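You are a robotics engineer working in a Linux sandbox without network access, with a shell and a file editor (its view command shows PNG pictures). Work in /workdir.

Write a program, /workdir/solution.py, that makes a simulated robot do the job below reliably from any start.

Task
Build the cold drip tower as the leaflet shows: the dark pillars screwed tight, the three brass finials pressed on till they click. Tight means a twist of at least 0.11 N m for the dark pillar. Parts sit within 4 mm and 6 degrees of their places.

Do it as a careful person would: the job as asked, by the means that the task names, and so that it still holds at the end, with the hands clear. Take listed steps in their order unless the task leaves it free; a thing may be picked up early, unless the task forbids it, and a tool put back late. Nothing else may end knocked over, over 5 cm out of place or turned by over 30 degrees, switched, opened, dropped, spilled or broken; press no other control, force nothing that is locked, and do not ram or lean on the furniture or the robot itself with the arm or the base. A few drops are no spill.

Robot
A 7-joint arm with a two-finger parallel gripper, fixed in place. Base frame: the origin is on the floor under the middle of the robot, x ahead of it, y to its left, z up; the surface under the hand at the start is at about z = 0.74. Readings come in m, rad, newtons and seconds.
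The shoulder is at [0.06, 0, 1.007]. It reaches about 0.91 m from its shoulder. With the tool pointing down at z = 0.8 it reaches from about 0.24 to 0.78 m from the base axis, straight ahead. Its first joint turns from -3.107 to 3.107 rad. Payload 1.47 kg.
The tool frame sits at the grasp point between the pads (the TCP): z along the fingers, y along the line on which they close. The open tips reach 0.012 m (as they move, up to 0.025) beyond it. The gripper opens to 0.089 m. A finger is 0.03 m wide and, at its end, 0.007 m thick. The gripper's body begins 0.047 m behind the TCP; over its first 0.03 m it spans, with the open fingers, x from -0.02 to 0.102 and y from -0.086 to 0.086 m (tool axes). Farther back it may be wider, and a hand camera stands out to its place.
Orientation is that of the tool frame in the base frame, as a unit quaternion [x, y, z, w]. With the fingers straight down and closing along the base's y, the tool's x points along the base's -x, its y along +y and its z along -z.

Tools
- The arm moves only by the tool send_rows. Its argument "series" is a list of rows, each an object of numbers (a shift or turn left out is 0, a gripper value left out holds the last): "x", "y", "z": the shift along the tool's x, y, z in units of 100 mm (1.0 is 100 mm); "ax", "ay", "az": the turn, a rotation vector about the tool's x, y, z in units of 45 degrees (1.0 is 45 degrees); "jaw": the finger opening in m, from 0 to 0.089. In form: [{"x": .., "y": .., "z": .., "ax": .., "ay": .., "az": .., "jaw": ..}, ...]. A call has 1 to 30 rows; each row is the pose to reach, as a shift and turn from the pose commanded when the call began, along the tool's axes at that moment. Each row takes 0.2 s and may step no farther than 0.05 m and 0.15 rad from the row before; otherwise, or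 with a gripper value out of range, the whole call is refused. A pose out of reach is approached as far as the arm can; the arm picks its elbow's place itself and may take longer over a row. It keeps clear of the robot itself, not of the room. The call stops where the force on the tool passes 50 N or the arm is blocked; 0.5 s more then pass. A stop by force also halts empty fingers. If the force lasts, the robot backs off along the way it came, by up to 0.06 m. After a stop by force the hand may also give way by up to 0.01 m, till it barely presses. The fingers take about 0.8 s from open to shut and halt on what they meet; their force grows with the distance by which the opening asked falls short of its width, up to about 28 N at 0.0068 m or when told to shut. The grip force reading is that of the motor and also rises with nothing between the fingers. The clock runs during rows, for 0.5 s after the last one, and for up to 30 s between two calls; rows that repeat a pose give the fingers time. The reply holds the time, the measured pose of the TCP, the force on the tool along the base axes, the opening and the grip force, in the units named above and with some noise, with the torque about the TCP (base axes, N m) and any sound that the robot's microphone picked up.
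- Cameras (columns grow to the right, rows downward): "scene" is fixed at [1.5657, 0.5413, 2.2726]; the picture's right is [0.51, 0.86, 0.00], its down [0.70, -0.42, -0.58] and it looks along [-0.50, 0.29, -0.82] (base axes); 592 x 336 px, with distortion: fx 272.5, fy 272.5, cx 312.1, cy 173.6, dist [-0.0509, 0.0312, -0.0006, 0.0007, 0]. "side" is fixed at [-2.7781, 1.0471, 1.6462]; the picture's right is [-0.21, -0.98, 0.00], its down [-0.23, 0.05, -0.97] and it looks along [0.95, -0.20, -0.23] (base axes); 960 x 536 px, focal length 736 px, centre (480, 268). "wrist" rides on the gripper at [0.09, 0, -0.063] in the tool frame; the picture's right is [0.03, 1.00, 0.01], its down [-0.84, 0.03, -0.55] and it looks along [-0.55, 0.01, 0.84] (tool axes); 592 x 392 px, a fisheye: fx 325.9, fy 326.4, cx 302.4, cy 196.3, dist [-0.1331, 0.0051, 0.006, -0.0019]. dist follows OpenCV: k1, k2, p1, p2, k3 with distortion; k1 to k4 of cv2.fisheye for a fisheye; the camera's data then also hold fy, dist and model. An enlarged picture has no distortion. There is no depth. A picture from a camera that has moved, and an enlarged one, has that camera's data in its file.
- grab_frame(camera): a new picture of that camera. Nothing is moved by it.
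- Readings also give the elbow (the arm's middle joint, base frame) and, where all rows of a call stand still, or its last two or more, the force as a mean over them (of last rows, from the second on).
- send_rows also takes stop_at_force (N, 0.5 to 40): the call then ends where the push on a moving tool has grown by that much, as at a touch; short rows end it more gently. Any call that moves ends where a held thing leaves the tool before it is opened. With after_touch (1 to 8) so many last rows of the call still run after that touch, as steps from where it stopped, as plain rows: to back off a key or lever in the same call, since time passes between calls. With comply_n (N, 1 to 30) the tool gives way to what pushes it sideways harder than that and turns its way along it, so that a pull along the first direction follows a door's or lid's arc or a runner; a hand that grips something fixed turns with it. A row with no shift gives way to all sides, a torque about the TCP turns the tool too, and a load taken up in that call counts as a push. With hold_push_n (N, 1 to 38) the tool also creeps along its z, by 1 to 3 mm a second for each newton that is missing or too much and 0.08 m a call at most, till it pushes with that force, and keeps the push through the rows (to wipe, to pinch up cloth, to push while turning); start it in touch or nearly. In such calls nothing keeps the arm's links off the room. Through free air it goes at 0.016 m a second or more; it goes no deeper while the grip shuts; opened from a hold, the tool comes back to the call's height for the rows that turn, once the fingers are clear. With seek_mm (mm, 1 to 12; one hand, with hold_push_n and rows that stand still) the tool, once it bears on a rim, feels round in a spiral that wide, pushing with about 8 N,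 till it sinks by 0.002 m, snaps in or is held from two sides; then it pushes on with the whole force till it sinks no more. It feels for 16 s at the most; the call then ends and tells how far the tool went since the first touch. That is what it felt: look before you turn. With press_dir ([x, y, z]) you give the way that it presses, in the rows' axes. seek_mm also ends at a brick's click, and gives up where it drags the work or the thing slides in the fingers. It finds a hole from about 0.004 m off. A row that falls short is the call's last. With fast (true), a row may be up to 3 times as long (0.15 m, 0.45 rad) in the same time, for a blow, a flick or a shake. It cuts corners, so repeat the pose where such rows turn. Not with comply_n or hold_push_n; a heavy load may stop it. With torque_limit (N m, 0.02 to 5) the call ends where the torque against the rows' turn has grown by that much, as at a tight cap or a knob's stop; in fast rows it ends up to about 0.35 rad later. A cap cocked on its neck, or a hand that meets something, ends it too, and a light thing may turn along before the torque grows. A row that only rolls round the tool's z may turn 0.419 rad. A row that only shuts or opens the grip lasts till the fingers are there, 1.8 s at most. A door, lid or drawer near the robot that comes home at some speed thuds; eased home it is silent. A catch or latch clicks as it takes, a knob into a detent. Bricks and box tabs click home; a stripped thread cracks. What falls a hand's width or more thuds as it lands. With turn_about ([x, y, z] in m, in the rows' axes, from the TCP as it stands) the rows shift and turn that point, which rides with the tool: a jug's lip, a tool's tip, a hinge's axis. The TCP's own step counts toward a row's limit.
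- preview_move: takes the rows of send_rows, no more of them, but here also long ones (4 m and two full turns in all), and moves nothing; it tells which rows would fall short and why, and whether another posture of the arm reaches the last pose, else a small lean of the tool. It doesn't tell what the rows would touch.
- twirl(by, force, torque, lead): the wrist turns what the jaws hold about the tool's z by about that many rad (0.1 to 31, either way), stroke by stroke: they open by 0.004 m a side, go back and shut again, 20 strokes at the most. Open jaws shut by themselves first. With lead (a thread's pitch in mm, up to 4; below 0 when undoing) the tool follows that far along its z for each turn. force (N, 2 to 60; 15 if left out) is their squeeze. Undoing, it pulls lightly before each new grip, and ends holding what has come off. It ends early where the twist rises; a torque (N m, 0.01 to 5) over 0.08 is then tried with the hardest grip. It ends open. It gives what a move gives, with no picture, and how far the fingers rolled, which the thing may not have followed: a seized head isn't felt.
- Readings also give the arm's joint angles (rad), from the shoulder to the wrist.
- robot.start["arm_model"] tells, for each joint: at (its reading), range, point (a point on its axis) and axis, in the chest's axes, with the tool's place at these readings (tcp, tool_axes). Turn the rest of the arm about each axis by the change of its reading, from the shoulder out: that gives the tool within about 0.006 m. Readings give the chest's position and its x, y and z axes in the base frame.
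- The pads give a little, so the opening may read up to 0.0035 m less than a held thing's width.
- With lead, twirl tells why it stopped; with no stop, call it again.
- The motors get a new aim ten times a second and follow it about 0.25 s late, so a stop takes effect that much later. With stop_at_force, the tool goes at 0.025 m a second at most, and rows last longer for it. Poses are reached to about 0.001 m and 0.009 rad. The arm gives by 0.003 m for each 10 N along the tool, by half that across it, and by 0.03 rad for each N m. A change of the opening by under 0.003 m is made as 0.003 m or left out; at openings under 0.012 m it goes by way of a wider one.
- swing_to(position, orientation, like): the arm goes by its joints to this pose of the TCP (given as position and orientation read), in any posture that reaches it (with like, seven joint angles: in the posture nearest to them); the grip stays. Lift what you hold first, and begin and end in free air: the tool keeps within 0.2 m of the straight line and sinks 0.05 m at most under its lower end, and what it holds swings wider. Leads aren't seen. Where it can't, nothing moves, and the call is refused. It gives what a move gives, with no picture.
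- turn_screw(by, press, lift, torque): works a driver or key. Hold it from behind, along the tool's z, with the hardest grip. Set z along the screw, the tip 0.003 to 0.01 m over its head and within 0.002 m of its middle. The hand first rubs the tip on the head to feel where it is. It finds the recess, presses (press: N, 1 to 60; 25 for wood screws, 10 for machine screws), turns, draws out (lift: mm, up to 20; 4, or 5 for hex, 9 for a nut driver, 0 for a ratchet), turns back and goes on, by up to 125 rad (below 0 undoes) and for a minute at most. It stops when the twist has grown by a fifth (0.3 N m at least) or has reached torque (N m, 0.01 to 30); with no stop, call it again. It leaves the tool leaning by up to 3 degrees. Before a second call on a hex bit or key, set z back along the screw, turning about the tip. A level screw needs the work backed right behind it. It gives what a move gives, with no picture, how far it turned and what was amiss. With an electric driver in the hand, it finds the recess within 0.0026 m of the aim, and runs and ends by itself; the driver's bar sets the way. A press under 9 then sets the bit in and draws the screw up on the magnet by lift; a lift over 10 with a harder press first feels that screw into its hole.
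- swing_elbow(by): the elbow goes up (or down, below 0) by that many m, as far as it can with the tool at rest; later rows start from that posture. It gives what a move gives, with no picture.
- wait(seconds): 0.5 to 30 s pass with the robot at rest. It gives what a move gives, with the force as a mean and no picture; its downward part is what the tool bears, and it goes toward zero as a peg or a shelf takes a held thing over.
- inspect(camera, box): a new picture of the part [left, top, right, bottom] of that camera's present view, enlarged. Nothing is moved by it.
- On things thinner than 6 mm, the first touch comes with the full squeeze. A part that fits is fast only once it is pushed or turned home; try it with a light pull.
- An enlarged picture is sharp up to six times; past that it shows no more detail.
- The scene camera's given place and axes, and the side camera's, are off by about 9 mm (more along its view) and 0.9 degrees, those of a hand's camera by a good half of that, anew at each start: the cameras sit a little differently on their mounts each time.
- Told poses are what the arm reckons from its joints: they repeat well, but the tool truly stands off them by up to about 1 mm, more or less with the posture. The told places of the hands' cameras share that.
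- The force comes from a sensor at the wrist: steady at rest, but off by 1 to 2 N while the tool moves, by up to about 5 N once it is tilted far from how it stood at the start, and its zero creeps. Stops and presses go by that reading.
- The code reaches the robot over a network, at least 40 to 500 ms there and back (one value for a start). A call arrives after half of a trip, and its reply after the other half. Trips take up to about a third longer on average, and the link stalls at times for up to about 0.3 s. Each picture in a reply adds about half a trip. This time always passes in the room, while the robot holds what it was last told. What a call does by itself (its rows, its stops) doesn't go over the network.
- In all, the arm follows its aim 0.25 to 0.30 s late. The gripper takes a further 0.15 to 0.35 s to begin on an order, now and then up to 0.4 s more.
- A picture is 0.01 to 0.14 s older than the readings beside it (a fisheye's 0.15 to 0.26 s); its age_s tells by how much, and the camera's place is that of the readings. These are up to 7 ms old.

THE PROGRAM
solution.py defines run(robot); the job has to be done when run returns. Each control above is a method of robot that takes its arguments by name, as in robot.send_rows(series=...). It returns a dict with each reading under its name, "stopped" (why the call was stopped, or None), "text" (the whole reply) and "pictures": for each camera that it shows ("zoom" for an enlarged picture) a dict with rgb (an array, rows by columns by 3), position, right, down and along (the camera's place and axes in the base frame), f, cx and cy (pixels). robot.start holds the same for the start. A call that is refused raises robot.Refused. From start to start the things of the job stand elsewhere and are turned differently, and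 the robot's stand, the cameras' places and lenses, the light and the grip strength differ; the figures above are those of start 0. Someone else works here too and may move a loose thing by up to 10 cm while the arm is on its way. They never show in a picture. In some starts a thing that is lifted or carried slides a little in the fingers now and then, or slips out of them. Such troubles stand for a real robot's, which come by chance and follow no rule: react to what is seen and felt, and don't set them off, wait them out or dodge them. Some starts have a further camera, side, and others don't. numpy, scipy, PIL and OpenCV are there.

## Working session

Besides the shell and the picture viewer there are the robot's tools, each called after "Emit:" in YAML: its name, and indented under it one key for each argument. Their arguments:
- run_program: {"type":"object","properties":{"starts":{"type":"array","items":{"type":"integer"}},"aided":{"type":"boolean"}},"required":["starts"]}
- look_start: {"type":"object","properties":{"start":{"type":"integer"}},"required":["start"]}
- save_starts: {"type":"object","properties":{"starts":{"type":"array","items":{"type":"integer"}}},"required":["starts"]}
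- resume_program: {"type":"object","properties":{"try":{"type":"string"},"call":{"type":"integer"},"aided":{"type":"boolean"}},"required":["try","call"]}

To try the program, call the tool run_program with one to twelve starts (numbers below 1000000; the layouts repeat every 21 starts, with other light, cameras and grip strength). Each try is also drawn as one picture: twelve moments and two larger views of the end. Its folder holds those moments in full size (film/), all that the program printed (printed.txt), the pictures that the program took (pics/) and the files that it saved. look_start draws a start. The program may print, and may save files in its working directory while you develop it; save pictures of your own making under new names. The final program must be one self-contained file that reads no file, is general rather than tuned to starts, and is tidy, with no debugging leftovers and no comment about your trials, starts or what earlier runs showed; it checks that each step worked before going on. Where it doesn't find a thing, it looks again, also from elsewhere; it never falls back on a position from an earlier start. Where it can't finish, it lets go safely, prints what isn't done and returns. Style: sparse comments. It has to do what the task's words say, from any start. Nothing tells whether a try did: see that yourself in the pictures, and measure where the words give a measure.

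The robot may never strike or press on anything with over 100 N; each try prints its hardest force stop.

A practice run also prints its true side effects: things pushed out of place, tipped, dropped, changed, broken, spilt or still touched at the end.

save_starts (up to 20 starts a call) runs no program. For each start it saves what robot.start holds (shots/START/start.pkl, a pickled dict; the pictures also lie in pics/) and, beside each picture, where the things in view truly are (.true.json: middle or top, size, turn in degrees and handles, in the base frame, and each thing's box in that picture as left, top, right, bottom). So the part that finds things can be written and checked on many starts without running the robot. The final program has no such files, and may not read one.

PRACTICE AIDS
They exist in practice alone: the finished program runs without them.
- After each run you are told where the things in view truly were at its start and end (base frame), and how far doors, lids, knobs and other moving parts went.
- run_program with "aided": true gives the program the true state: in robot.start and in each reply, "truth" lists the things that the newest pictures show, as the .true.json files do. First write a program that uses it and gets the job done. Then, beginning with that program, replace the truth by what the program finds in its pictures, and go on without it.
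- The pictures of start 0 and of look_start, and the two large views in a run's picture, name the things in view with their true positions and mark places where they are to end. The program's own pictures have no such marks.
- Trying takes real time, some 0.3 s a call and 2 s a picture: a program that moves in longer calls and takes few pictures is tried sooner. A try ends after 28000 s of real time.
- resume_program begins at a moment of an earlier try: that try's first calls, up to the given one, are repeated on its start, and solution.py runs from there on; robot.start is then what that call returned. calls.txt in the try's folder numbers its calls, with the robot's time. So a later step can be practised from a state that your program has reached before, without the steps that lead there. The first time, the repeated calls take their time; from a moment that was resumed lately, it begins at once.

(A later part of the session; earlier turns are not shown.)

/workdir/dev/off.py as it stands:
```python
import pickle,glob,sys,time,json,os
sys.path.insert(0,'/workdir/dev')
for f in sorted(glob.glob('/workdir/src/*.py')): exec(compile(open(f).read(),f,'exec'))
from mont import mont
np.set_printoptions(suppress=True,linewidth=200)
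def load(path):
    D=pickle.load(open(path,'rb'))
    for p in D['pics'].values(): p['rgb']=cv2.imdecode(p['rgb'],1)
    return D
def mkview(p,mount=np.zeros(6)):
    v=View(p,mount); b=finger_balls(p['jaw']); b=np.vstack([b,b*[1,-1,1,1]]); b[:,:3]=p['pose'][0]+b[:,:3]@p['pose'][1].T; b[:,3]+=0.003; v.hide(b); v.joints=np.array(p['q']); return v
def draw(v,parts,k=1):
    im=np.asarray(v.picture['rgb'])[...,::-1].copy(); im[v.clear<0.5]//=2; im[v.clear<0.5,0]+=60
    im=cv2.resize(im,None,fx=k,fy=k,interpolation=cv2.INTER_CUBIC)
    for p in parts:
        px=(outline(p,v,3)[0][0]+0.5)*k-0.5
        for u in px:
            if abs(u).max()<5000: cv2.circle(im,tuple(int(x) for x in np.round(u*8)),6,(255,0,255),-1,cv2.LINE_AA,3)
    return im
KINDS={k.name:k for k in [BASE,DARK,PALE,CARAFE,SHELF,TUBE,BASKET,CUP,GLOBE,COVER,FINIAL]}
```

```bash
cd /workdir && cat src/40_hand.py src/50_eye.py
```

```text
# ---------------------------------------------------------------- moving

OPEN = 0.089
MARGIN = 15 * MM


class Room:
    """All that the hand has to keep clear of."""

    def __init__(self):
        self.table = 0.74
        self.fixtures = []
        self.loose = []
        self.tower = []

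    def cylinders(self, without=None):
        parts = [part.cylinders() for part in self.loose + self.tower if part is not without]
        return np.vstack([post(np.zeros(3), self.table, 2)] + self.fixtures + parts)


class Hand:
    def __init__(self, robot, room):
        self.robot, self.room, self.arm = robot, room, Arm(robot.start)
        self.held = None           # the part in the fingers, in the tool frame
        self.note(robot.start)

    def note(self, reading):
        self.reading = reading
        self.pose = np.array(reading["position"]), Rotation.from_quat(reading["orientation"]).as_matrix()
        self.aim = self.pose
        self.opening = reading["grip_width"]
        self.force = np.array(reading.get("mean force", reading["force"]))
        self.joints = np.array(reading["joint angles"])

    def follow(self, poses, jaw=None, **options):
        """Goes through the poses, a row each; tells whether it got to the end."""
        for first in range(0, len(poses), 30):
            (origin, axes), batch = self.aim, poses[first:first + 30]
            steps = [np.r_[(place - origin) @ axes / 0.1, turn_of(axes.T @ tool) / (np.pi / 4)] for place, tool in batch]
            rows = [dict(zip(("x", "y", "z", "ax", "ay", "az"), step.tolist())) for step in steps]
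            if jaw is not None:
                rows[0]["jaw"] = float(np.clip(jaw, 0, OPEN))
            self.note(self.robot.send_rows(series=rows, **options))
            if self.held and self.opening < self.held.width - 7 * MM:
                raise Lost(f"the {self.held.kind.name} slipped from the fingers")
            if self.reading["stopped"] or "hold_push_n" in options:
                return False
            self.aim = batch[-1]
        return True

    def line(self, goal, step=0.03, **options):
        (origin, axes), spin = self.aim, turn_of(goal[1] @ self.aim[1].T)
        count = int(max(norm(goal[0] - origin) / step, norm(spin) / 0.12)) + 1
        shares = np.arange(1, count + 1) / count
        return self.follow([(origin + k * (goal[0] - origin), turn(k * spin) @ axes) for k in shares] + [goal], **options)

    def feel(self, shift, force=4, step=4 * MM):
        """Shifts gently; tells whether it touched something on the way."""
        start, way = self.aim, unit(shift)
        touched = not self.line(shifted(start, shift), step, stop_at_force=force)
        if touched:
            self.aim = shifted(start, (self.pose[0] - start[0]) @ way * way)
        return touched

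    def settle(self, goal, point=np.zeros(3)):
        """Goes to the goal and trims the pose until this point of the tool frame is in place."""
        self.line(goal)
        for gain in (0.8, 0.6, 0.5):
            error = goal[0] + goal[1] @ point - self.pose[0] - self.pose[1] @ point
            skew = turn_of(goal[1] @ self.pose[1].T)
            if norm(error[:2]) < 0.5 * MM and abs(error[2]) < 1.2 * MM and norm(skew) < 0.008:
                break
            axes = turn(gain * skew * (norm(skew) > 0.005)) @ self.aim[1]
            self.line((self.aim[0] + gain * error + (self.aim[1] - axes) @ point, axes))

    def grip(self, opening):
        self.follow([self.aim] * 2, jaw=opening)

    def rest(self):
        """The force on the tool at rest."""
        self.follow([self.aim] * 3)
        return self.force

    def balls(self, opening=None, held=None):
        held = held or self.held
        balls = hand_balls(self.opening if opening is None else opening)
        return np.vstack([balls, held.balls()]) if held else balls

    def posture(self, pose, cylinders, seed=None):
        joints = self.arm.solve(pose, seed)
        return joints if joints is not None and clearance(self.arm.balls(joints), cylinders) > MARGIN else None

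    def exits(self, pose, balls, cylinders, least=0.0):
        """Poses in free air straight above this one."""
        tightest = min(clearance(carried(balls, pose), cylinders) - MM, 3 * MM)
        joints = None
        for rise in np.r_[np.arange(0, least, 0.02), least + np.arange(0, 0.4, 0.02)]:
            raised = shifted(pose, rise * UP)
            gap = clearance(carried(balls, raised), cylinders)
            joints = self.posture(raised, cylinders, joints)
            if joints is None or gap < tightest:
                return
            if gap > MARGIN and rise >= least:
                yield raised

    def arc(self, start, goal, step):
        first, last = self.arm.to_polar(start), self.arm.to_polar(goal)
        change = np.abs(last - first)
        length = norm(change[:3] * [max(first[1], last[1]), 1, 1])
        count = int(max(length, 0.29 * (abs((last - first)[[0, 3]].sum()) + norm(change[4:]) + change[0] / 2)) / step)
        return [self.arm.from_polar(polar) for polar in np.linspace(first, last, count + 2)[1:]]

    def passable(self, start, goal, balls, cylinders):
        poses = self.arc(start, goal, 0.02)
        if any(clearance(carried(balls, pose), cylinders) < 0.9 * MARGIN for pose in poses):
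            return False
        joints = None
        for pose in poses[::2]:
            joints = self.posture(pose, cylinders, joints)
            if joints is None:
                return False
        return True

    def route(self, goal, balls):
        """The shortest clear way of this form: straight up, round the shoulder, straight down."""
        cylinders = self.room.cylinders()
        starts, ends = (list(self.exits(pose, balls, cylinders))[::2] for pose in (self.aim, goal))
        starts = starts or [shifted(self.aim, 0.03 * UP)]
        vias = [self.arm.from_polar(np.r_[polar[0], radius, self.room.table + height, polar[3], polar[4:] * share])
                for polar in map(self.arm.to_polar, (self.aim, goal)) for share in (1, 0)
                for radius, height in ((0.6, 0.35), (0.3, 0.35), (0.48, 0.48), (0.38, 0.56))]
        nodes = ends + vias + starts
        queue = [(norm(pose[0] - self.aim[0]), [len(ends + vias) + k]) for k, pose in enumerate(starts)]
        reached = set()
        while queue:
            cost, way = heapq.heappop(queue)
            here = nodes[way[-1]]
            if way[-1] in reached or (len(way) > 1 and not self.passable(nodes[way[-2]], here, balls, cylinders)):
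                continue
            if way[-1] < len(ends):
                return [nodes[k] for k in way]
            reached.add(way[-1])
            for k, there in enumerate(ends + vias):
                length = norm(there[0] - here[0]) + 0.1 * norm(turn_of(there[1].T @ here[1])) + 0.05
                heapq.heappush(queue, (cost + length + (k < len(ends)) * norm(there[0] - goal[0]), way + [k]))
        raise Trouble("there is no clear way for the hand")

    def travel(self, goal, opening=None):
        """Goes to the goal through free air; the fingers take their opening on the way."""
        way = self.route(goal, np.vstack([self.balls(), self.balls(opening)]))
        legs = [self.arc(start, end, 0.04) for start, end in zip([self.aim] + way, way + [goal])]
        arrived = opening is None or norm(way[0][0] - self.aim[0]) < MM or self.follow(legs.pop(0))
        if not (arrived and self.follow([pose for leg in legs for pose in leg + leg[-1:]], jaw=opening)):
            raise Trouble(f"the hand was held up: {self.reading['stopped']}")
        for _ in range(2):
            if norm(self.pose[0] - goal[0]) < 4 * MM and norm(turn_of(goal[1].T @ self.pose[1])) < 0.03:
                return
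            self.aim = self.pose
            self.line(goal)

    def unwind(self):
        """Rises well over the table and takes the posture with the elbow up and the camera outwards."""
        self.line((at_height(self.pose[0], max(self.pose[0][2], self.room.table + 0.42)), self.pose[1]))
        goal = self.arm.from_polar([self.arm.azimuth(self.pose[0]), 0.42, self.room.table + 0.46, 0, 0, 0])
        self.note(self.robot.swing_to(position=goal[0].tolist(), like=self.arm.solve(goal).tolist(),
                                      orientation=Rotation.from_matrix(goal[1]).as_quat().tolist()))


# ---------------------------------------------------------------- finding things

class Eye:
    def __init__(self, hand):
        self.hand, self.robot, self.room, self.arm = hand, hand.robot, hand.room, hand.arm
        self.mount = np.zeros(6)
        self.neutral = 0.0         # the warmth of the table's colour
        self.rejected = []
        picture, (origin, axes) = self.robot.start["pictures"]["wrist"], hand.pose
        on_tool = {name: np.array(picture[name]) @ axes for name in ("right", "down", "along")}
        self.lens = View({**picture, **on_tool, "position": (picture["position"] - origin) @ axes}, self.mount)

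    def view(self, picture):
        view, finger = View(picture, self.mount), finger_balls(self.hand.opening)
        for side in (-1, 1):
            view.hide(self.hand.pose[0] + (finger_corners(self.hand.opening) * [1, side, 1]) @ self.hand.pose[1].T)
            for ball in carried(finger[-3:] * [1, side, 1, 1], self.hand.pose):
                view.hide(ball[:3] + ball[3] * spokes(12, unit(view.origin - ball[:3])))
        return view

    def frame(self):
        return self.view(self.robot.grab_frame(camera="wrist")["pictures"]["wrist"])

    def zoom(self, parts, margin=0.02):
        balls = np.vstack([part.seen_from(self.hand.pose).balls() for part in parts])
        balls = balls[self.lens.facing(balls[:, :3])]
        if not len(balls):
            return self.frame()
        pixels = self.lens.project(balls[:, :3])
        spread = ((balls[:, 3] + margin) / self.lens.pixel_size(balls[:, :3]))[:, None]
        rows, columns = self.lens.clear.shape
        limits = np.array([[0.15 * columns, 0], [0.85 * columns, rows]])
        low, high = np.clip([(pixels - spread).min(0), (pixels + spread).max(0)], *limits)
        middle = np.clip((low + high) / 2, limits[0] + 60, limits[1] - 60)
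        box = np.r_[np.minimum(low, middle - 60), np.maximum(high, middle + 60)]
        return self.view(self.robot.inspect(camera="wrist", box=box.tolist())["pictures"]["zoom"])

    def viewpoint(self, point, distance, roll=0.0, lean=0.0, aside=0.0):
        axes = tool_axes(self.arm.azimuth(point) + roll, lean)
        return point - axes @ (self.lens.origin + self.lens.axes @ unit(np.array([aside, -0.2, 1])) * distance), axes

    def go(self, pose):
        """Tries to bring the open hand to this viewpoint."""
        cylinders = self.room.cylinders()
        if self.hand.posture(pose, cylinders) is None or clearance(carried(hand_balls(OPEN), pose), cylinders) < MARGIN:
            return False
        self.hand.travel(pose, OPEN)
        return True

    def sweep(self, azimuths, radius, height):
        """Frames of the table from straight above."""
        pitch = angle_between(self.lens.axes[:, 2], UP) + 0.05
        if abs(self.arm.azimuth(self.hand.pose[0]) - azimuths[-1]) < abs(azimuths[-1] - azimuths[0]) / 2:
            azimuths = azimuths[::-1]
        views = []
        for azimuth in azimuths:
            axes = tool_axes(azimuth, pitch)
            camera = at_height(self.arm.shoulder + radius * heading(azimuth), self.room.table + height)
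            if self.go((camera - axes @ self.lens.origin, axes)):
                views.append(self.frame())
        return views

    def survey(self):
        """Finds the base, sets the camera right by it, and takes stock of the kit."""
        room = self.room
        room.fixtures = [post(room.table * UP, 0.3, 2)]
        for azimuths in (np.arange(-70, 111, 20), np.arange(-160, 161, 16)):
            views = self.sweep(np.radians(azimuths), 0.52, 0.48)
            base = self.find_base(views)
            if base:
                break
        else:
            raise Trouble("the base is not to be seen")
        room.fixtures = [post(room.table * UP, 0.19, 2)] + leaflet_cylinders(stereo_points(views), room.table)
        sights = self.sight_inserts(base, [(0.42, 0, 0.4, 0), (0.36, 0, 0.2, 0.35), (0.36, 0, 0.2, -0.35),
                                           (0.35, 1.5, 0.5, 0), (0.36, 2.1, 0, 0), (0.35, -1.5, 0.5, 0)])
        base = self.calibrate(base, sights)
        views += self.sweep(self.arm.azimuth(base.foot) + np.radians(np.arange(-45, 66, 22)), 0.6, 0.45)
        self.take_stock(views)
        points = stereo_points(views)
        room.fixtures = leaflet_cylinders(points, room.table)
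        room.fixtures += self.clutter(points)
        sights += self.sight_inserts(base, [(0.24, -2.1, 0, 0), (0.22, -1, 0.2, 0), (0.21, 0, 0, 0),
                                            (0.22, 1, 0.2, 0), (0.24, 2.1, 0, 0)])
        self.calibrate(base, sights)

    def find_base(self, views):
        self.neutral = np.percentile([view.warmth[150:300, 200:400] for view in views], 25)
        shifts = disc(0.8, 5 * MM)
        guesses = [Part(BASE, size * MM, at_height(self.arm.shoulder, self.room.table)) for size in (0.91, 0.97, 1.03, 1.09)]
        found = search(guesses, views, shifts[norm(shifts) > 0.25], 8 * MM, self.neutral)
        return found[0] if found and found[0].score > 0.4 else None

    def sight_inserts(self, base, viewpoints):
        """Views of the base, each with the arm's joints and the pixels of the three inserts."""
        sights = []
        for viewpoint in viewpoints:
            if not self.go(self.viewpoint(base.top, *viewpoint)):
                continue
            views = [self.zoom([base], 0.012)]
            guesses = [Part(BASE, base.size * scale, base.foot) for scale in np.arange(0.92, 1.09, 0.02)]
            seen = search(guesses, views, disc(0.026, 2 * MM), 3 * MM)[0]
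            seen = refine(seen, views, [5 * MM, 5 * MM, 0.01, 0.01, 0.01, 0], 3 * MM)
            seen = refine(spin_to_holes(seen, views), views, [3 * MM, 3 * MM, 5 * MM, 0.01, 0.01, 0.03])
            if seen.score > 0.6:
                inserts = [refine(Part(INSERT, seen.size, place, seen.axes), views, [MM, MM, 0, 0, 0, 0], MM).foot
                           for place in seen.pillar_places(28)]
                sights.append((views[0], self.hand.joints, views[0].project(np.array(inserts)), seen))
        return sights

    def calibrate(self, base, sights):
        """Solves for the camera's mount, the base's place and the kit's scale, allowing for joint errors."""
        if len(sights) < 3:
            raise Trouble("the base is not seen well enough")

        def misses(state):
            inserts, errors = state[6:9] + state[9] * heading(state[10] + THIRDS), []
            for view, joints, pixels, _ in sights:
                view.remount(state[:6])
                (told, _, told_axes), (true, _, true_axes) = self.arm.forward(joints), self.arm.forward(joints + state[11:])
                skew = true_axes @ told_axes.T
                view.origin, view.axes = true[-1] + skew @ (view.origin - told[-1]), skew @ view.axes
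                error = min((np.roll(pixels, k, 0) - view.project(inserts) for k in range(3)), key=np.linalg.norm)
                errors.append(error * view.pixel_size(state[6:9]))
            return np.r_[np.ravel(errors) / (0.15 * MM), state[:6] / 0.008, state[11:] / 0.0012]

        spin = bearing(sights[0][3].axes[:, 0])
        state = np.r_[self.mount, base.at(28), PITCH_RADIUS * base.size, spin, np.zeros(7)]
        self.fit = least_squares(misses, state, x_scale=0.01)
        state = self.fit.x
        size = state[9] / PITCH_RADIUS
        base = Part(BASE, size, state[6:9] - 28 * size * UP, turn(state[10] * UP))
        for part in self.room.loose:
            part.size, part.foot = size, part.foot + (base.foot[2] - self.room.table) * UP
        self.mount, self.room.table, self.room.tower = state[:6], base.foot[2], [base]
        self.lens.remount(self.mount)
        return base

    def clutter(self, points):
        """Posts for whatever stands on the table besides the parts."""
        room, known = self.room, self.room.cylinders()
        points = np.array([point for point in points
                           if point[2] < room.table + 0.3 and clearance(np.r_[point, 0][None], known) > 0.035])
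        posts = [post(at_height(point, room.table), point[2] - room.table + 0.01, 0.015)
                 for point in points if (norm(points - point) < 0.025).sum() > 3]
        for part in room.loose:
            if part.kind in (DARK, PALE, CUP) and not part.lying:
                posts.append(post(at_height(part.foot, room.table), 20 * part.size, 0.045))
            if part.kind is CUP and not part.lying:
                posts.append(post(at_height(part.foot, room.table), 57 * part.size, 27 * part.size))
        return posts

    def resting_ways(self, kind, lying):
        """The part as it may rest with its middle over the origin."""
        size, table = self.room.tower[0].size, self.room.table
        if not lying:
            return [Part(kind, size, (table + kind.rest * size) * UP)]
        count, tilt = (16, 1.5) if kind is FINIAL else (48, np.pi / 2)
        middle = (table + (kind.radius - 0.4) * size) * UP
        turns = [turn(angle * UP) @ turn(tilt * EY) for angle in np.arange(count) * 2 * np.pi / count]
        return [Part(kind, size, middle - kind.height / 2 * size * axes[:, 2], axes) for axes in turns]

    def take_stock(self, views):
        """Finds the parts that are neither in the tower nor known to lie about."""
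        room, base = self.room, self.room.tower[0]
        for view in views:
            view.remount(self.mount)
        places = disc(0.92, 3 * MM)
        places = places[(norm(places) > 0.2) & (np.abs(wrap(bearing(places) - self.arm.azimuth(base.foot))) < 1.45)]
        places += at_height(self.arm.shoulder, 0)
        places = places[norm((places - base.foot)[:, :2]) < 0.72]
        for kind in KIT:
            missing = kind.count - sum(part.kind is kind for part in room.loose + room.tower)
            if missing:
                room.loose += self.candidates(kind, views, places, kind is FINIAL, missing + 4)[:missing]

    def candidates(self, kind, views, places, lying, count):
        """The likeliest parts of this kind at these places, the best first."""
        guesses = self.resting_ways(kind, lying)
        for other in self.room.loose + self.room.tower + [part for part in self.rejected if part.kind is kind]:
            places = places[norm((places - other.middle)[:, :2]) > 0.85 * (other.radius + guesses[0].radius)]
        if kind is FINIAL:
            views = [view.silhouettes(at_height(view.origin, self.room.table), self.neutral) for view in views]
        found = []
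        for part in search(guesses, views, places, 4 * MM, self.neutral, count):
            nearest = sorted(views, key=lambda view: norm(view.origin - part.middle))[:4]
            part = refine(part, nearest, self.slack(part), 3 * MM)
            tint = tint_scores(part, views, part.foot[None], self.neutral)[0]
            part.score = edge_scores(part, views, part.foot[None], 2 * MM)[0] * min(1, tint / 0.7)
            if kind in (DARK, PALE) and not lying and (shade(part, nearest) < -0.3) != (kind is DARK):
                part.score *= 0.7
            found.append(part)
        return sorted(found, key=lambda part: -part.score)

    @staticmethod
    def slack(part):
        """How far a loose part may be off its resting way."""
        if part.kind is SHELF:
            return [5 * MM, 5 * MM, 5 * MM, 0.1, 0.1, 0.03]
        return [4 * MM, 4 * MM, 0.1 * MM, 0.002, 0.002, 0.2 * part.lying]

    def confirm(self, part):
        """Looks closely at a loose part below the hand; gives it as it is seen, or None."""
        views = [self.zoom([part], 0.025)]
        guesses = [part]
        if part.kind is FINIAL:
            views = [views[0].silhouettes(part.middle, np.percentile(views[0].warmth, 30))]
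        if part.lying:
            guesses = [part.nudged(np.r_[0, 0, 0, angle * UP]) for angle in np.arange(24) * np.pi / 12]
        fits = []
        for guess in [part] + search(guesses, views, disc(0.022, MM), 1.5 * MM):
            if part.kind is SHELF:
                guess = spin_to_holes(refine(guess, views, self.slack(part), 6 * MM), views)
            fits.append(refine(guess, views, self.slack(part)))
        seen = max(fits, key=lambda fit: fit.score)
        return seen if seen.score > (0.8 if part.kind is FINIAL else 0.55) else None

    def measure(self, part, view=None, tilt=0.0005):
        """Looks closely at a part of the tower; tells whether it is seen about its place."""
        tower, held = self.room.tower, self.hand.held
        covers = [other for other in tower if other.foot[2] > part.foot[2] + 5 * MM and other.top[2] > part.top[2]]
        views = [(view or self.zoom([part], 0.01)).without(covers + ([held.carried(self.hand.pose)] if held else []))]
        slack = [3 * MM, 3 * MM, 0.05 * MM, tilt, tilt, 0.05 * bool(part.kind.holes)]
        guesses = [part] + search([part], views, disc(0.012, MM), 1.5 * MM)
        fits = [refine(guess, views, slack) for guess in guesses]
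        seen = fits[1] if fits[1].score > fits[0].score + 0.1 else fits[0]
        if seen.score > 0.5:
            part.update(seen)
        return seen.score > 0.5

    def measure_held(self):
        """Sees how the part sits in the fingers, where it may have slid or swung."""
        hand = self.hand
        part, axes = hand.held.carried(hand.pose), hand.pose[1]
        views = [self.zoom([part], 0.012)]
        slack = [MM, 0.5 * MM, MM, 0.004, 0.02, 0.03 * (part.kind is SHELF)]
        seen = refine(part, views, slack, frame=axes)
        if seen.score < 0.75:
            pivot = part.at(part.kind.grip[1])
            swings = [turn(angle * axes[:, 1]) for angle in np.arange(-0.3, 0.31, 0.03)]
            swung = [part.placed(pivot + swing @ (part.foot - pivot), swing @ part.axes) for swing in swings]
            slides = [MM * (down * -UP + across * np.cross(UP, axes[:, 1])) for down in range(-3, 20) for across in range(-3, 4)]
            other = refine(search(swung, views, np.array(slides), 1.5 * MM)[0], views, slack, frame=axes)
            seen = other if other.score > seen.score + 0.12 else seen
        if seen.score > 0.45:
            hand.held = seen.seen_from(hand.pose)
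```

```bash
cd /workdir && cat src/60_build.py; cat dev/hooks.py dev/mk.sh dev/lg.sh dev/rp.py
```

```text
# ---------------------------------------------------------------- building

SPINS = np.arange(36) * np.pi / 18
TIGHT = 0.15


@dataclass(eq=False)
class Seat:
    """Where a part belongs: on these parts of the tower, with its foot at this height of the first."""
    kind: Kind
    on: list
    height: float
    hole: int = None

    def target(self):
        first = self.on[0]
        if self.hole is not None:
            return Part(self.kind, first.size, first.pillar_places(self.height)[self.hole])
        studs = np.array([part.top for part in self.on])
        middle = studs.mean(0)
        spin = np.angle(np.exp(3j * bearing(studs - middle)).sum()) / 3
        return Part(self.kind, first.size, at_height(middle, first.at(self.height)[2]), turn(spin * UP))


def pose_for(part, held, spin=0.0):
    """The pose of the tool that has the held part where this one is."""
    axes = part.axes @ turn(spin * UP) @ held.axes.T
    return part.foot - axes @ held.foot, axes


def grips(part):
    """Ways to hold the part, in the tool frame, each with its cost."""
    _, height, floor = part.kind.grip
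    for lean in (0, 0.15, -0.15, 0.3, -0.3, 0.45, -0.45, 0.6):
        spare = part.at(height)[2] - part.at(floor)[2]
        if part.lying:
            spare = part.radius - 1.5 * MM
        depth = np.clip((spare - 15 * MM * abs(np.sin(lean))) / np.cos(lean), 4 * MM, 14 * MM)
        axes = tool_axes(0.0, lean + (part.tilt if part.lying else 0)).T
        point = np.array([-5 * MM * (part.kind is FINIAL), 0, fingertip(part.width) - depth])
        for side in (-1, 1) if part.kind is SHELF else (0,):
            foot = point + side * (part.radius - part.width / 2) * EY - height * part.size * axes[:, 2]
            yield 3 * abs(lean) + 0.3 * (lean < 0), part.placed(foot, axes)


class Builder:
    def __init__(self, robot):
        self.robot, self.room = robot, Room()
        self.hand = Hand(robot, self.room)
        self.eye = Eye(self.hand)

    def best_pose(self, part, held, spins, opening, rise):
        """The cost and pose of the tool that suit best to hold the part in its place, or None."""
        hand, others = self.hand, self.room.cylinders(without=part)
        balls, options = np.vstack([hand_balls(opening), hand_balls(held.width)]), []
        for spin in spins:
            pose = pose_for(part, held, spin)
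            there = carried(balls, pose)
            if clearance(there, others) > -MM:
                gaps = [clearance(carried(balls, shifted(pose, lift * UP)), others[1:]) for lift in (0, 0.015)]
                roll = hand.arm.to_polar(pose)[3]
                options.append((0.15 * roll ** 2 + sum(np.exp(-np.array(gaps) / (6 * MM))), pose))
        for cost, pose in sorted(options, key=lambda option: option[0]):
            if next(hand.exits(pose, hand.balls(opening, held), others, rise), None):
                return cost, pose
        return None

    def seat_pose(self, seat, held):
        rise = seat.kind.entry * held.size + 0.025
        return self.best_pose(seat.target(), held, THIRDS if seat.kind is SHELF else SPINS, held.width + 0.012, rise)

    def plan_grip(self, part, seat):
        """The best hold and tool pose that both take the part and bring it to its seat."""
        best = None
        spins = [np.arctan2(part.axes[2, 1], part.axes[2, 0]) + np.pi] if part.lying else SPINS
        for cost, held in grips(part):
            if best and cost > best[0]:
                continue
            taking = self.best_pose(part, held, spins, min(part.width + 0.016, OPEN), 0.05)
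            putting = taking and self.seat_pose(seat, part.seen_from(taking[1]))
            if putting and (not best or cost + taking[0] + putting[0] < best[0]):
                best = cost + taking[0] + putting[0], held, taking[1]
        if not best:
            raise Trouble(f"the {part.kind.name} cannot be gripped where it is")
        return best[1:]

    def hover(self, pose, least):
        """The lowest pose in free air at least so far above this one, or else as high as the arm reaches."""
        for rise in np.arange(least, 0, -0.01):
            for raised in self.hand.exits(pose, self.hand.balls(None if self.hand.held else OPEN),
                                          self.room.cylinders(), rise):
                return raised
        raise Trouble("there is no room for the hand")

    def pick(self, part, seat):
        hand = self.hand
        for _ in range(4):
            held, pose = self.plan_grip(part, seat)
            hand.travel(self.hover(pose, part.top[2] - pose[0][2] + (0.13 if part.kind is SHELF else 0.07)), OPEN)
            seen = self.eye.confirm(part)
            if not seen:
                self.room.loose.remove(part)
                self.eye.rejected.append(part)
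                raise Trouble(f"the {part.kind.name} is not where it was")
            moved = norm(seen.foot - part.foot)
            part.update(seen)
            if moved < 6 * MM:
                break
        held, pose = self.plan_grip(part, seat)
        above = UP if part.lying else part.axis
        rise = (part.top - pose[0]) @ above + fingertip(part.width) + (0.015 if part.lying else 0.005)
        hand.travel(self.hover(pose, max(rise, hand.aim[0][2] - pose[0][2])), min(part.width + 0.016, OPEN))
        hand.settle(shifted(pose, rise * above))
        if hand.feel(-rise * above) and (hand.pose[0] - pose[0]) @ above > 2.5 * MM:
            hand.line(shifted(pose, (rise + 0.01) * above))
            raise Trouble(f"a finger met something on the way to the {part.kind.name}")
        hand.grip(0)
        if not -5 * MM < hand.opening - part.width < 2 * MM:
            hand.grip(part.width + 0.016)
            raise Trouble(f"the fingers did not close on the {part.kind.name}")
        hand.held = part.seen_from(pose)
        self.room.loose.remove(part)
        hand.line(shifted(hand.aim, 0.03 * above), 6 * MM)

    def put(self, seat):
        hand, eye = self.hand, self.eye
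        plan = self.seat_pose(seat, hand.held)
        if not plan:
            raise Trouble(f"the seat of the {seat.kind.name} is out of reach")
        entry = seat.kind.entry * hand.held.size
        hand.travel(self.hover(plan[1], entry + 0.04))
        eye.measure_held()
        if seat.kind is not SHELF:
            eye.measure(seat.on[0])
        target, now = seat.target(), hand.held.carried(hand.pose)
        spin = bearing(turn_onto(now.axis, UP) @ now.axes[:, 0]) - bearing(target.axes[:, 0])
        pose = pose_for(target, hand.held, spin - wrap(spin, THIRDS[1]) * (seat.kind is SHELF))
        self.insert(pose, entry)
        part = hand.held.carried(hand.pose)
        if seat.kind is DARK:
            self.screw()
        if seat.kind is FINIAL:
            for force in (10, 20, 30, 38):
                hand.follow([hand.aim] * 6, hold_push_n=force, press_dir=(-UP @ hand.aim[1]).tolist())
                if "click" in hand.reading["text"]:
                    _say(hand.reading.keys())
                    break
            hand.follow([hand.aim] * 8, hold_push_n=1, press_dir=(-UP @ hand.aim[1]).tolist())
        opening, hand.held = hand.held.width + 0.012, None
        hand.grip(opening)
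        part = target.placed(at_height(part.foot, target.foot[2]), turn_onto(part.axis, UP) @ part.axes)
        self.room.tower.append(part)
        hand.line(shifted(hand.aim, 0.02 * UP), 0.01)
        hand.travel(self.hover(pose, part.top[2] - pose[0][2] + (0.13 if part.kind is SHELF else 0.07)), OPEN)
        if not eye.measure(part) or norm(part.foot - target.foot) > 3.5 * MM:
            raise RuntimeError("not in place")
        return part

    def insert(self, pose, entry):
        hand = self.hand
        hand.settle(shifted(pose, (entry + 4 * MM) * UP), hand.held.foot)
        start = hand.aim
        for offset in np.vstack([np.zeros(3), 1.2 * MM * spokes(5)]):
            if offset.any():
                hand.follow([shifted(hand.aim, 3 * MM * UP), shifted(start, offset), shifted(start, offset)])
            hand.feel(-(entry + 8 * MM) * UP, step=2 * MM)
            short = hand.pose[0][2] - pose[0][2]
            _say("  inserted", np.round((hand.pose[0] - pose[0]) / MM, 1), hand.rest())
            if short < entry - 2.5 * MM:
                return
        hand.line(start)
        raise Trouble("it does not go in")

    def screw(self):
        hand = self.hand
        for _ in range(3):
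            hand.note(self.robot.twirl(by=31, force=15, torque=TIGHT, lead=1.25))
            if hand.reading["stopped"]:
                break

    def install(self, seat):
        for _ in range(3):
            try:
                part = next(part for part in self.room.loose if part.kind is seat.kind)
                if seat.kind is SHELF:
                    self.check_studs(seat)
                self.pick(part, seat)
                return self.put(seat)
            except Trouble as trouble:
                print(trouble)
                if self.hand.held:
                    raise
        raise Trouble("gave up")

    def check_studs(self, seat):
        if any(self.eye.go(self.eye.viewpoint(seat.target().foot, 0.23, lean=lean)) for lean in (0, 0.2, 0.4)):
            for pillar in seat.on:
                self.eye.measure(pillar, tilt=0.015 if pillar.kind is PALE else 0.002)

    def placed(self, kind):
        return [part for part in self.room.tower if part.kind is kind]

    def next_seat(self):
        """The next step of the leaflet."""
        placed = self.placed
        steps = [(DARK, placed(BASE), 18, hole) for hole in range(3)]
        steps += [(CARAFE, placed(BASE), 28), (SHELF, placed(DARK), 118),
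                  (TUBE, placed(SHELF)[:1], -2), (BASKET, placed(TUBE), 25)]
        steps += [(PALE, placed(SHELF)[:1], 10, hole) for hole in range(3)] + [(SHELF, placed(PALE), 130)]
        steps += [(FINIAL, placed(SHELF)[1:], 10, hole) for hole in range(3)]
        steps += [(CUP, placed(SHELF)[1:], -24), (GLOBE, placed(CUP), 37), (COVER, placed(GLOBE), 96)]
        return next((Seat(*step) for step in steps[len(self.room.tower) - 1:]), None)

    def build(self):
        self.hand.unwind()
        self.eye.survey()
        while seat := self.next_seat():
            self.install(seat)


def run(robot):
    Builder(robot).build()

# ======== practice hooks
import pickle, time, traceback, os
np.set_printoptions(suppress=True, linewidth=200)
_f = lambda v, k=1e3, n=1: str(np.round(np.asarray(v, float) * k, n).tolist()).replace(' ', '')
class _Robot:
    def __init__(s, r): s.r = r; s.start = r.start; s.Refused = r.Refused; s.n = 0; s.truth = r.start.get('truth'); s.log = open('log.txt', 'w')
    def __getattr__(s, name):
        def call(**k):
            s.n += 1
            r = getattr(s.r, name)(**k)
            if r.get('truth'): s.truth = r['truth']
            who = '>'.join(f.name for f in traceback.extract_stack()[:-1] if f.name in _NAMES)[-44:]
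            if 'position' in r:
                std = ('time_s', 'position', 'orientation', 'force', 'torque', 'grip_', 'joint', 'elbow', 'chest', 'mean force', 'truth')
                extra = ' '.join(l for l in r['text'].split('\n') if not l.startswith(std))
                opts = {a: b for a, b in k.items() if a not in ('series', 'press_dir', 'position', 'orientation', 'like')}
                print(f"#{s.n} {r['time_s']:.0f}s {who} {name if name != 'send_rows' else len(k['series'])} {opts or ''} p{_f(r['position'])} F{_f(r.get('mean force', r['force']), 1)} T{_f(r['torque'], 1, 2)} w{r['grip_width']*1e3:.1f} q{_f(r['joint angles'], 1)} {extra[:260]}", file=s.log, flush=True)
            return r
        return call
_NAMES = {n for c in (Builder, Eye, Hand) for n in vars(c)} - {'build', 'install', 'follow', 'line'}
_R = None
def _say(*a):
    print(*a, file=_R.log, flush=True)
def _draw(v, parts, name):
    im = np.asarray(v.picture['rgb'])[..., ::-1].copy(); im[v.clear < 0.5, 0] = 120
    for p in parts:
        for u in outline(p, v, 3)[0][0]:
            if abs(u).max() < 5000: cv2.circle(im, tuple(int(x) for x in np.round(u * 8)), 7, (255, 0, 255), -1, cv2.LINE_AA, 3)
    cv2.imwrite(f'v{_R.n:04d}_{name}.jpg', im)
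def _wrap(cls, name, after):
    old = getattr(cls, name)
    def new(self, *a, **k):
        pre = copy.deepcopy(a[0].foot) if a and isinstance(a[0], Part) else copy.copy(getattr(getattr(self, 'hand', None), 'held', None))
        r = old(self, *a, **k); after(self, r, pre, *a); return r
    setattr(cls, name, new)
def _view(s, v, pre, p):
    s.last = v
    q = dict(p); q['rgb'] = cv2.imencode('.png', p['rgb'])[1]
    pickle.dump(dict(q, pose=s.hand.pose, jaw=s.hand.opening, q=s.hand.joints, mount=s.mount, state=_state(s.room, s, s.hand)), open(f'p{_R.n:04d}.pkl', 'wb'))
_short = lambda p: p.kind.name.split()[0 if 'pillar' in p.kind.name else -1]
def _confirm(s, r, pre, p, *a):
    _draw(s.last, [r or p], 'see_' + _short(p)); _say('  confirm', _R.n, _short(p), r and (round(float(r.score), 2), _f(r.middle), 'moved', _f(r.foot - pre), 'axis', _f(r.axis, 1, 3)))
def _measure(s, r, pre, p, *a):
    _draw(s.last, [p], 'tower_' + _short(p)); _say('  measure', _R.n, _short(p), r, round(float(p.score), 2), _f(p.foot), 'moved', _f(p.foot - pre), 'axis', _f(p.axis[:2], 1, 3), 'spin', _f(bearing(p.axes[:, 0]), 57.3))
def _held(s, r, pre, *a):
    h = s.hand.held; _draw(s.last, [h.carried(s.hand.pose)], 'held_' + _short(h)); _say('  held', _R.n, _short(h), round(float(h.score), 2), 'foot moved', _f(h.foot - pre.foot), 'turned', _f(turn_of(h.axes @ pre.axes.T), 1, 3))
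def _stock(s, r, pre, *a):
    _say('  stock', [(_short(p), round(float(p.score), 2), _f(p.middle[:2], 1e3, 0)) for p in s.room.loose])
def _cal(s, r, pre, *a):
    _say('  cal', len(a[1]), _f(s.mount), 'base', _f(r.foot), round(r.size * 1e3, 4))
_P = lambda p: p and (p.kind.name, p.size, p.foot, p.axes, p.score)
_K = {k.name: k for k in KIT + [BASE]}
_U = lambda t: t and Part(_K[t[0]], *t[1:])
def _state(room, eye, hand):
    return dict(table=room.table, fixtures=room.fixtures, loose=[_P(p) for p in room.loose], tower=[_P(p) for p in room.tower], mount=eye.mount, neutral=eye.neutral, held=_P(hand.held), aim=hand.aim, n=_R.n)
for _n, _a in (('view', _view), ('confirm', _confirm), ('measure', _measure), ('measure_held', _held), ('take_stock', _stock), ('calibrate', _cal)): _wrap(Eye, _n, _a)
_init = Trouble.__init__
def _trouble(s, *a): _init(s, *a); _say('  TROUBLE', _R.n, *a)
Trouble.__init__ = _trouble
class _Stop(BaseException): pass
_install = Builder.install
def _inst(s, seat):
    k = len(s.room.tower)
    pickle.dump(_state(s.room, s.eye, s.hand), open(f'state{k}.pkl', 'wb')); _say(f'STEP {k} {seat.kind.name} after call {_R.n} cpu {time.process_time():.0f}')
    if k > _LAST: raise _Stop
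    return _install(s, seat)
Builder.install = _inst
_run = run
def run(robot):
    global _R
    _R = _Robot(robot)
    try:
        if _RESUME:
            st = pickle.load(open(_RESUME, 'rb')); first = pickle.load(open(os.path.dirname(_RESUME) + '/start.pkl', 'rb')); now = _R.start; _R.start = first
            pickle.dump(first, open('start.pkl', 'wb'))
            def survey(eye):
                room, hand = eye.room, eye.hand; hand.note(now); _R.n = st['n']
                room.table, room.fixtures, room.loose, room.tower = st['table'], st['fixtures'], [_U(p) for p in st['loose']], [_U(p) for p in st['tower']]
                eye.mount, eye.neutral, hand.held, hand.aim = st['mount'], st['neutral'], _U(st['held']), st['aim']; eye.lens.remount(eye.mount); Hand.unwind = unwind
            unwind = Hand.unwind; Hand.unwind = lambda s: None; Eye.survey = survey
        else:
            pickle.dump(dict(robot.start), open('start.pkl', 'wb'))
        _run(_R); _say('END', _R.n)
    except _Stop: pass
    except Exception: _say(traceback.format_exc()); print(traceback.format_exc()[-700:])
#!/bin/bash
# mk.sh LAST [try step]
cd /workdir
R=None; [ -n "$2" ] && R="'/workdir/runs/$2/state$3.pkl'" && grep "^STEP $3 " runs/$2/log.txt
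( cat src/*.py; echo; echo "_LAST=$1; _RESUME=$R"; cat dev/hooks.py ) > solution.py && python3 -c "exec(open('solution.py').read())"
#!/bin/bash
# key lines of a log
grep -v '^#' /workdir/runs/$1*/log.txt | sed "s/'//g; s/, / /g; s/^.*log.txt://" | cut -c1-${2:-170}
exec(open('/workdir/dev/off.py').read())
_U=lambda t:t and Part(KINDS[t[0]],*t[1:]); _say=print
_f = lambda v, k=1e3, n=1: str(np.round(np.asarray(v, float) * k, n).tolist()).replace(' ', '')
def rdir(run): return sorted(glob.glob(f'/workdir/runs/{run}')+glob.glob(f'/workdir/runs/{run}_*'))[0]
def builder(run,st):
    class R: start=pickle.load(open(rdir(run)+'/start.pkl','rb'))
    if isinstance(st,int): st=pickle.load(open(rdir(run)+f'/state{st}.pkl','rb'))
    b=Builder(R); room,eye,hand=b.room,b.eye,b.hand
    room.table, room.fixtures, room.loose, room.tower = st['table'], st['fixtures'], [_U(p) for p in st['loose']], [_U(p) for p in st['tower']]
    eye.mount, eye.neutral, hand.held, hand.aim = st['mount'], st['neutral'], _U(st['held']), st['aim']; eye.lens.remount(eye.mount); hand.pose=hand.aim
    return b
def replay(run,n):
    p=pickle.load(open(rdir(run)+f'/p{n:04d}.pkl','rb')); p['rgb']=cv2.imdecode(p['rgb'],1); b=builder(run,p['state'])
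    b.hand.pose,b.hand.opening,b.hand.joints=p['pose'],p['jaw'],p['q']; b.v=b.eye.view(p); b.eye.zoom=lambda *a,**k:b.v; b.eye.frame=lambda:b.v
    return b
```

```bash
cd /workdir && ls runs/016_start3 runs/016_start3/film | head -60; cat runs/016_start3/log.txt | cut -c1-330 | tail -32; cat dev/off.py dev/mont.py
```

```text
runs/016_start3:
calls.txt
film
film.png
log.txt
p0316.pkl
p0325.pkl
p0326.pkl
p0341.pkl
pics
printed.txt
solution.py
start.pkl
state12.pkl
v0316_see_finial.jpg
v0325_held_finial.jpg
v0326_tower_shelf.jpg
v0341_tower_finial.jpg

runs/016_start3/film:
00_551s.png
01_581s.png
02_612s.png
03_612s.png
04_646s.png
05_682s.png
06_719s.png
07_759s.png
08_799s.png
09_799s.png
10_845s.png
11_888s.png
#330 870s put>insert>feel 11 {'stop_at_force': 4} p[654.6,239.3,1081.0] F[0.5,0.6,1.0] T[-0.02,0.02,-0.07] w20.3 q[1.2,0.9,-0.7,1.2,-1.0,1.5,1.9] stopped in row 10: the force on the tool changed by as much as was asked; the commanded pose now lies on the row's line, as far along as the tool got
#331 872s put>insert>rest 3  p[654.6,239.3,1081.1] F[0.5,0.5,0.9] T[-0.01,0.02,-0.08] w20.3 q[1.2,0.9,-0.7,1.2,-1.0,1.5,1.9] 
  inserted [ 0.2 -0.3  2.1] [0.52 0.53 0.88]
#332 874s put 6 {'hold_push_n': 10} p[655.0,239.3,1080.7] F[0.7,0.8,7.9] T[-0.11,-0.04,-0.06] w20.3 q[1.2,0.9,-0.7,1.2,-1.0,1.5,1.9] 
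#333 876s put 6 {'hold_push_n': 20} p[655.4,238.5,1079.3] F[0.9,1.4,16.9] T[-0.23,-0.11,-0.05] w20.3 q[1.2,0.9,-0.7,1.2,-1.0,1.5,1.9] heard: snap
#334 877s put 6 {'hold_push_n': 30} p[655.8,239.3,1076.5] F[1.6,2.2,26.1] T[0.08,0.36,-0.01] w20.3 q[1.2,0.9,-0.7,1.2,-1.0,1.5,1.9] 
#335 879s put 6 {'hold_push_n': 38} p[655.8,239.3,1074.9] F[2.3,3.3,35.4] T[0.31,0.92,-0.01] w20.3 q[1.2,0.9,-0.7,1.2,-1.0,1.5,1.9] 
#336 882s put 8 {'hold_push_n': 1} p[654.4,239.9,1075.7] F[2.2,1.6,7.3] T[0.22,0.14,-0.06] w20.3 q[1.2,0.9,-0.7,1.2,-1.0,1.5,1.9] 
#337 883s put>grip 2  p[654.4,239.9,1075.9] F[1.0,0.5,1.2] T[0.07,0.15,-0.09] w32.3 q[1.2,0.9,-0.7,1.2,-1.0,1.5,1.9] 
#338 885s put 4  p[654.3,240.0,1095.1] F[0.3,0.2,-0.1] T[-0.03,0.03,-0.05] w32.3 q[1.2,0.8,-0.7,1.2,-1.0,1.5,1.9] 
#339 886s put>travel 1  p[654.3,239.8,1115.3] F[0.2,0.5,0.1] T[-0.01,0.03,-0.05] w32.3 q[1.2,0.8,-0.7,1.2,-1.0,1.5,1.8] 
#340 888s put>travel 4  p[654.0,239.3,1152.3] F[0.3,0.3,0.4] T[-0.01,0.04,-0.05] w88.8 q[1.2,0.8,-0.8,1.2,-1.0,1.5,1.8] 
  measure 341 finial False 0.0 [662.3,225.9,1056.9] moved [0.0,0.0,0.0] axis [-0.0,-0.0] spin -59.6
Traceback (most recent call last):
  File "solution.py", line 1337, in run
    _run(_R); _say('END', _R.n)
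    ~~~~^^^^
  File "solution.py", line 1251, in run
    Builder(robot).build()
    ~~~~~~~~~~~~~~~~~~~~^^
  File "solution.py", line 1247, in build
    self.install(seat)
    ~~~~~~~~~~~~^^^^^^
  File "solution.py", line 1320, in _inst
    return _install(s, seat)
  File "solution.py", line 1217, in install
    return self.put(seat)
           ~~~~~~~~^^^^^^
  File "solution.py", line 1185, in put
    raise RuntimeError("not in place")
RuntimeError: not in place

import pickle,glob,sys,time,json,os
sys.path.insert(0,'/workdir/dev')
for f in sorted(glob.glob('/workdir/src/*.py')): exec(compile(open(f).read(),f,'exec'))
from mont import mont
np.set_printoptions(suppress=True,linewidth=200)
def load(path):
    D=pickle.load(open(path,'rb'))
    for p in D['pics'].values(): p['rgb']=cv2.imdecode(p['rgb'],1)
    return D
def mkview(p,mount=np.zeros(6)):
    v=View(p,mount); b=finger_balls(p['jaw']); b=np.vstack([b,b*[1,-1,1,1]]); b[:,:3]=p['pose'][0]+b[:,:3]@p['pose'][1].T; b[:,3]+=0.003; v.hide(b); v.joints=np.array(p['q']); return v
def draw(v,parts,k=1):
    im=np.asarray(v.picture['rgb'])[...,::-1].copy(); im[v.clear<0.5]//=2; im[v.clear<0.5,0]+=60
    im=cv2.resize(im,None,fx=k,fy=k,interpolation=cv2.INTER_CUBIC)
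    for p in parts:
        px=(outline(p,v,3)[0][0]+0.5)*k-0.5
        for u in px:
            if abs(u).max()<5000: cv2.circle(im,tuple(int(x) for x in np.round(u*8)),6,(255,0,255),-1,cv2.LINE_AA,3)
    return im
KINDS={k.name:k for k in [BASE,DARK,PALE,CARAFE,SHELF,TUBE,BASKET,CUP,GLOBE,COVER,FINIAL]}
import sys,cv2,numpy as np
def mont(files,out,cols=3,size=500,rot=False,crop=False,label=True):
    ims=[]
    for f in files:
        im=cv2.imread(f) if isinstance(f,str) else f
        if rot: im=im[::-1,::-1].copy()
        h,w=im.shape[:2]
        if crop and w>h: im=im[:,(w-h)//2:(w+h)//2]; h,w=im.shape[:2]
        k=size/w; im=cv2.resize(im,(size,int(h*k)),interpolation=cv2.INTER_AREA if k<1 else cv2.INTER_CUBIC)
        if label and isinstance(f,str): cv2.putText(im,'/'.join(f.split('/')[-2:])[-44:-4],(3,14),0,0.45,(0,255,255),1)
        ims.append(im)
    H=max(i.shape[0] for i in ims); rows=(len(ims)+cols-1)//cols
    M=np.zeros((rows*H,cols*size,3),np.uint8)
    for i,im in enumerate(ims): M[i//cols*H:i//cols*H+im.shape[0],i%cols*size:(i%cols+1)*size]=im
    cv2.imwrite(out,M)
if __name__=='__main__':
    out,cols,size,flags=sys.argv[1:5]
    mont(sys.argv[5:],out,int(cols),int(size),'r' in flags,'c' in flags,'n' not in flags)
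```

```bash
cd /workdir && ls runs/016_start3/v0341*; python3 -c "
import cv2,glob
f=glob.glob('runs/016_start3/v0341*')[0]
cv2.imwrite('/tmp/a.png',cv2.imread(f))"
```

```text
runs/016_start3/v0341_tower_finial.jpg
```

View /tmp/a.png

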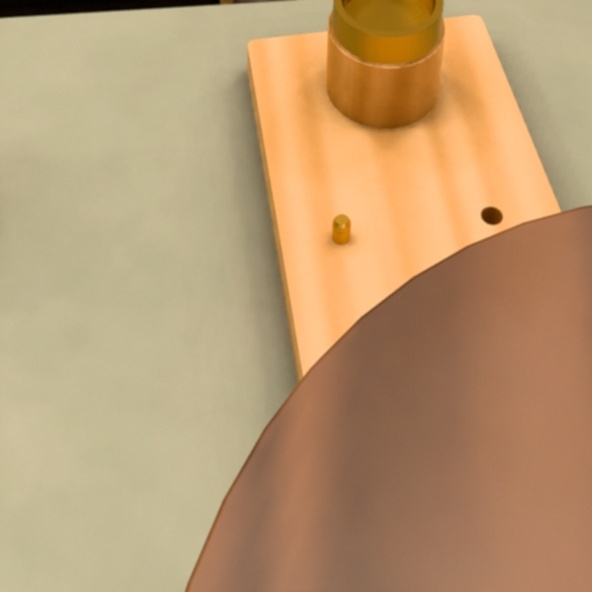

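```bash
cd /workdir && python3 dev/mont.py /tmp/a.png 2 560 - runs/016_start3/v0316*.jpg runs/016_start3/v0325*.jpg runs/016_start3/v0326*.jpg runs/016_start3/film/11_888s.png; head -18 runs/016_start3/log.txt | cut -c1-250; tail -5 runs/016_start3/printed.txt | cut -c1-300
```

```text
STEP 12 brass finial after call 314 cpu 0
#315 841s pick>travel 26  p[359.5,599.9,828.2] F[0.3,0.5,-0.1] T[-0.06,0.0,0.0] w88.3 q[0.9,0.9,0.3,1.2,-0.3,1.1,-0.7] 
  confirm 316 finial (1.0, '[365.7,591.1,757.8]', 'moved', '[2.0,-2.0,0.0]', 'axis', '[-0.295,0.953,0.071]')
#317 845s pick>travel 6  p[362.1,598.0,828.5] F[0.0,0.3,0.0] T[-0.06,0.0,0.0] w36.0 q[0.9,0.9,0.3,1.2,-0.3,1.1,-0.7] 
#318 846s pick>settle 3  p[361.6,597.4,798.0] F[0.1,0.4,0.1] T[-0.05,0.01,0.0] w36.0 q[0.9,0.9,0.3,1.2,-0.3,1.1,-0.6] 
#319 847s pick>settle 2  p[362.9,599.3,798.2] F[0.2,0.2,0.2] T[-0.04,0.02,0.0] w36.0 q[0.9,0.9,0.3,1.2,-0.3,1.1,-0.6] 
#320 849s pick>feel 8 {'stop_at_force': 4} p[362.9,599.5,773.8] F[0.2,0.2,0.3] T[-0.04,0.02,0.0] w36.0 q[0.9,0.9,0.3,1.2,-0.3,1.0,-0.6] 
#321 851s pick>grip 2  p[362.8,599.5,774.5] F[-0.2,0.3,0.8] T[0.0,0.01,0.0] w20.3 q[0.9,0.9,0.3,1.2,-0.3,1.0,-0.6] 
#322 853s pick 7  p[363.2,599.4,804.8] F[0.0,0.4,-0.4] T[-0.06,0.01,0.0] w20.3 q[0.9,0.9,0.3,1.2,-0.3,1.1,-0.6] 
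#323 860s put>travel 30  p[613.9,339.4,1073.8] F[0.4,0.2,-0.4] T[-0.02,0.05,-0.04] w20.3 q[1.2,0.8,-0.5,1.1,-0.8,1.5,1.3] 
#324 864s put>travel 11  p[655.5,242.1,1130.0] F[0.6,0.2,-0.2] T[-0.02,0.04,-0.06] w20.3 q[1.2,0.8,-0.7,1.2,-1.0,1.5,1.8] 
  held 325 finial 0.98 foot moved [0.5,0.1,-1.0] turned [-0.0,-0.015,-0.0]
  measure 326 shelf True 0.79 [599.3,192.7,1046.1] moved [0.4,-0.8,0.0] axis [0.0,0.0] spin 28.1
#327 865s put>insert>settle 3  p[656.2,241.0,1093.2] F[0.5,0.4,-0.3] T[0.0,0.05,-0.08] w20.3 q[1.2,0.8,-0.7,1.2,-1.0,1.5,1.9] 
#328 866s put>insert>settle 2  p[655.1,240.0,1093.6] F[0.6,0.3,-0.2] T[0.01,0.05,-0.08] w20.3 q[1.2,0.9,-0.7,1.2,-1.0,1.5,1.9] 
#329 868s put>insert>settle 2  p[654.1,239.6,1093.6] F[0.6,0.3,-0.1] T[0.03,0.06,-0.09] w20.3 q[1.2,0.8,-0.7,1.2,-1.0,1.5,1.9] 
#330 870s put>insert>feel 11 {'stop_at_force': 4} p[654.6,239.3,1081.0] F[0.5,0.6,1.0] T[-0.02,0.02,-0.07] w20.3 q[1.2,0.9,-0.7,1.2,-1.0,1.5,1.9] stopped in row 10: the force on the tool changed by as much as was asked; the commanded pose now lies on
#331 872s put>insert>rest 3  p[654.6,239.3,1081.1] F[0.5,0.5,0.9] T[-0.01,0.02,-0.08] w20.3 q[1.2,0.9,-0.7,1.2,-1.0,1.5,1.9] 
           ~~~~~~~~^^^^^^
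  File "solution.py", line 1185, in put
    raise RuntimeError("not in place")
RuntimeError: not in place
```

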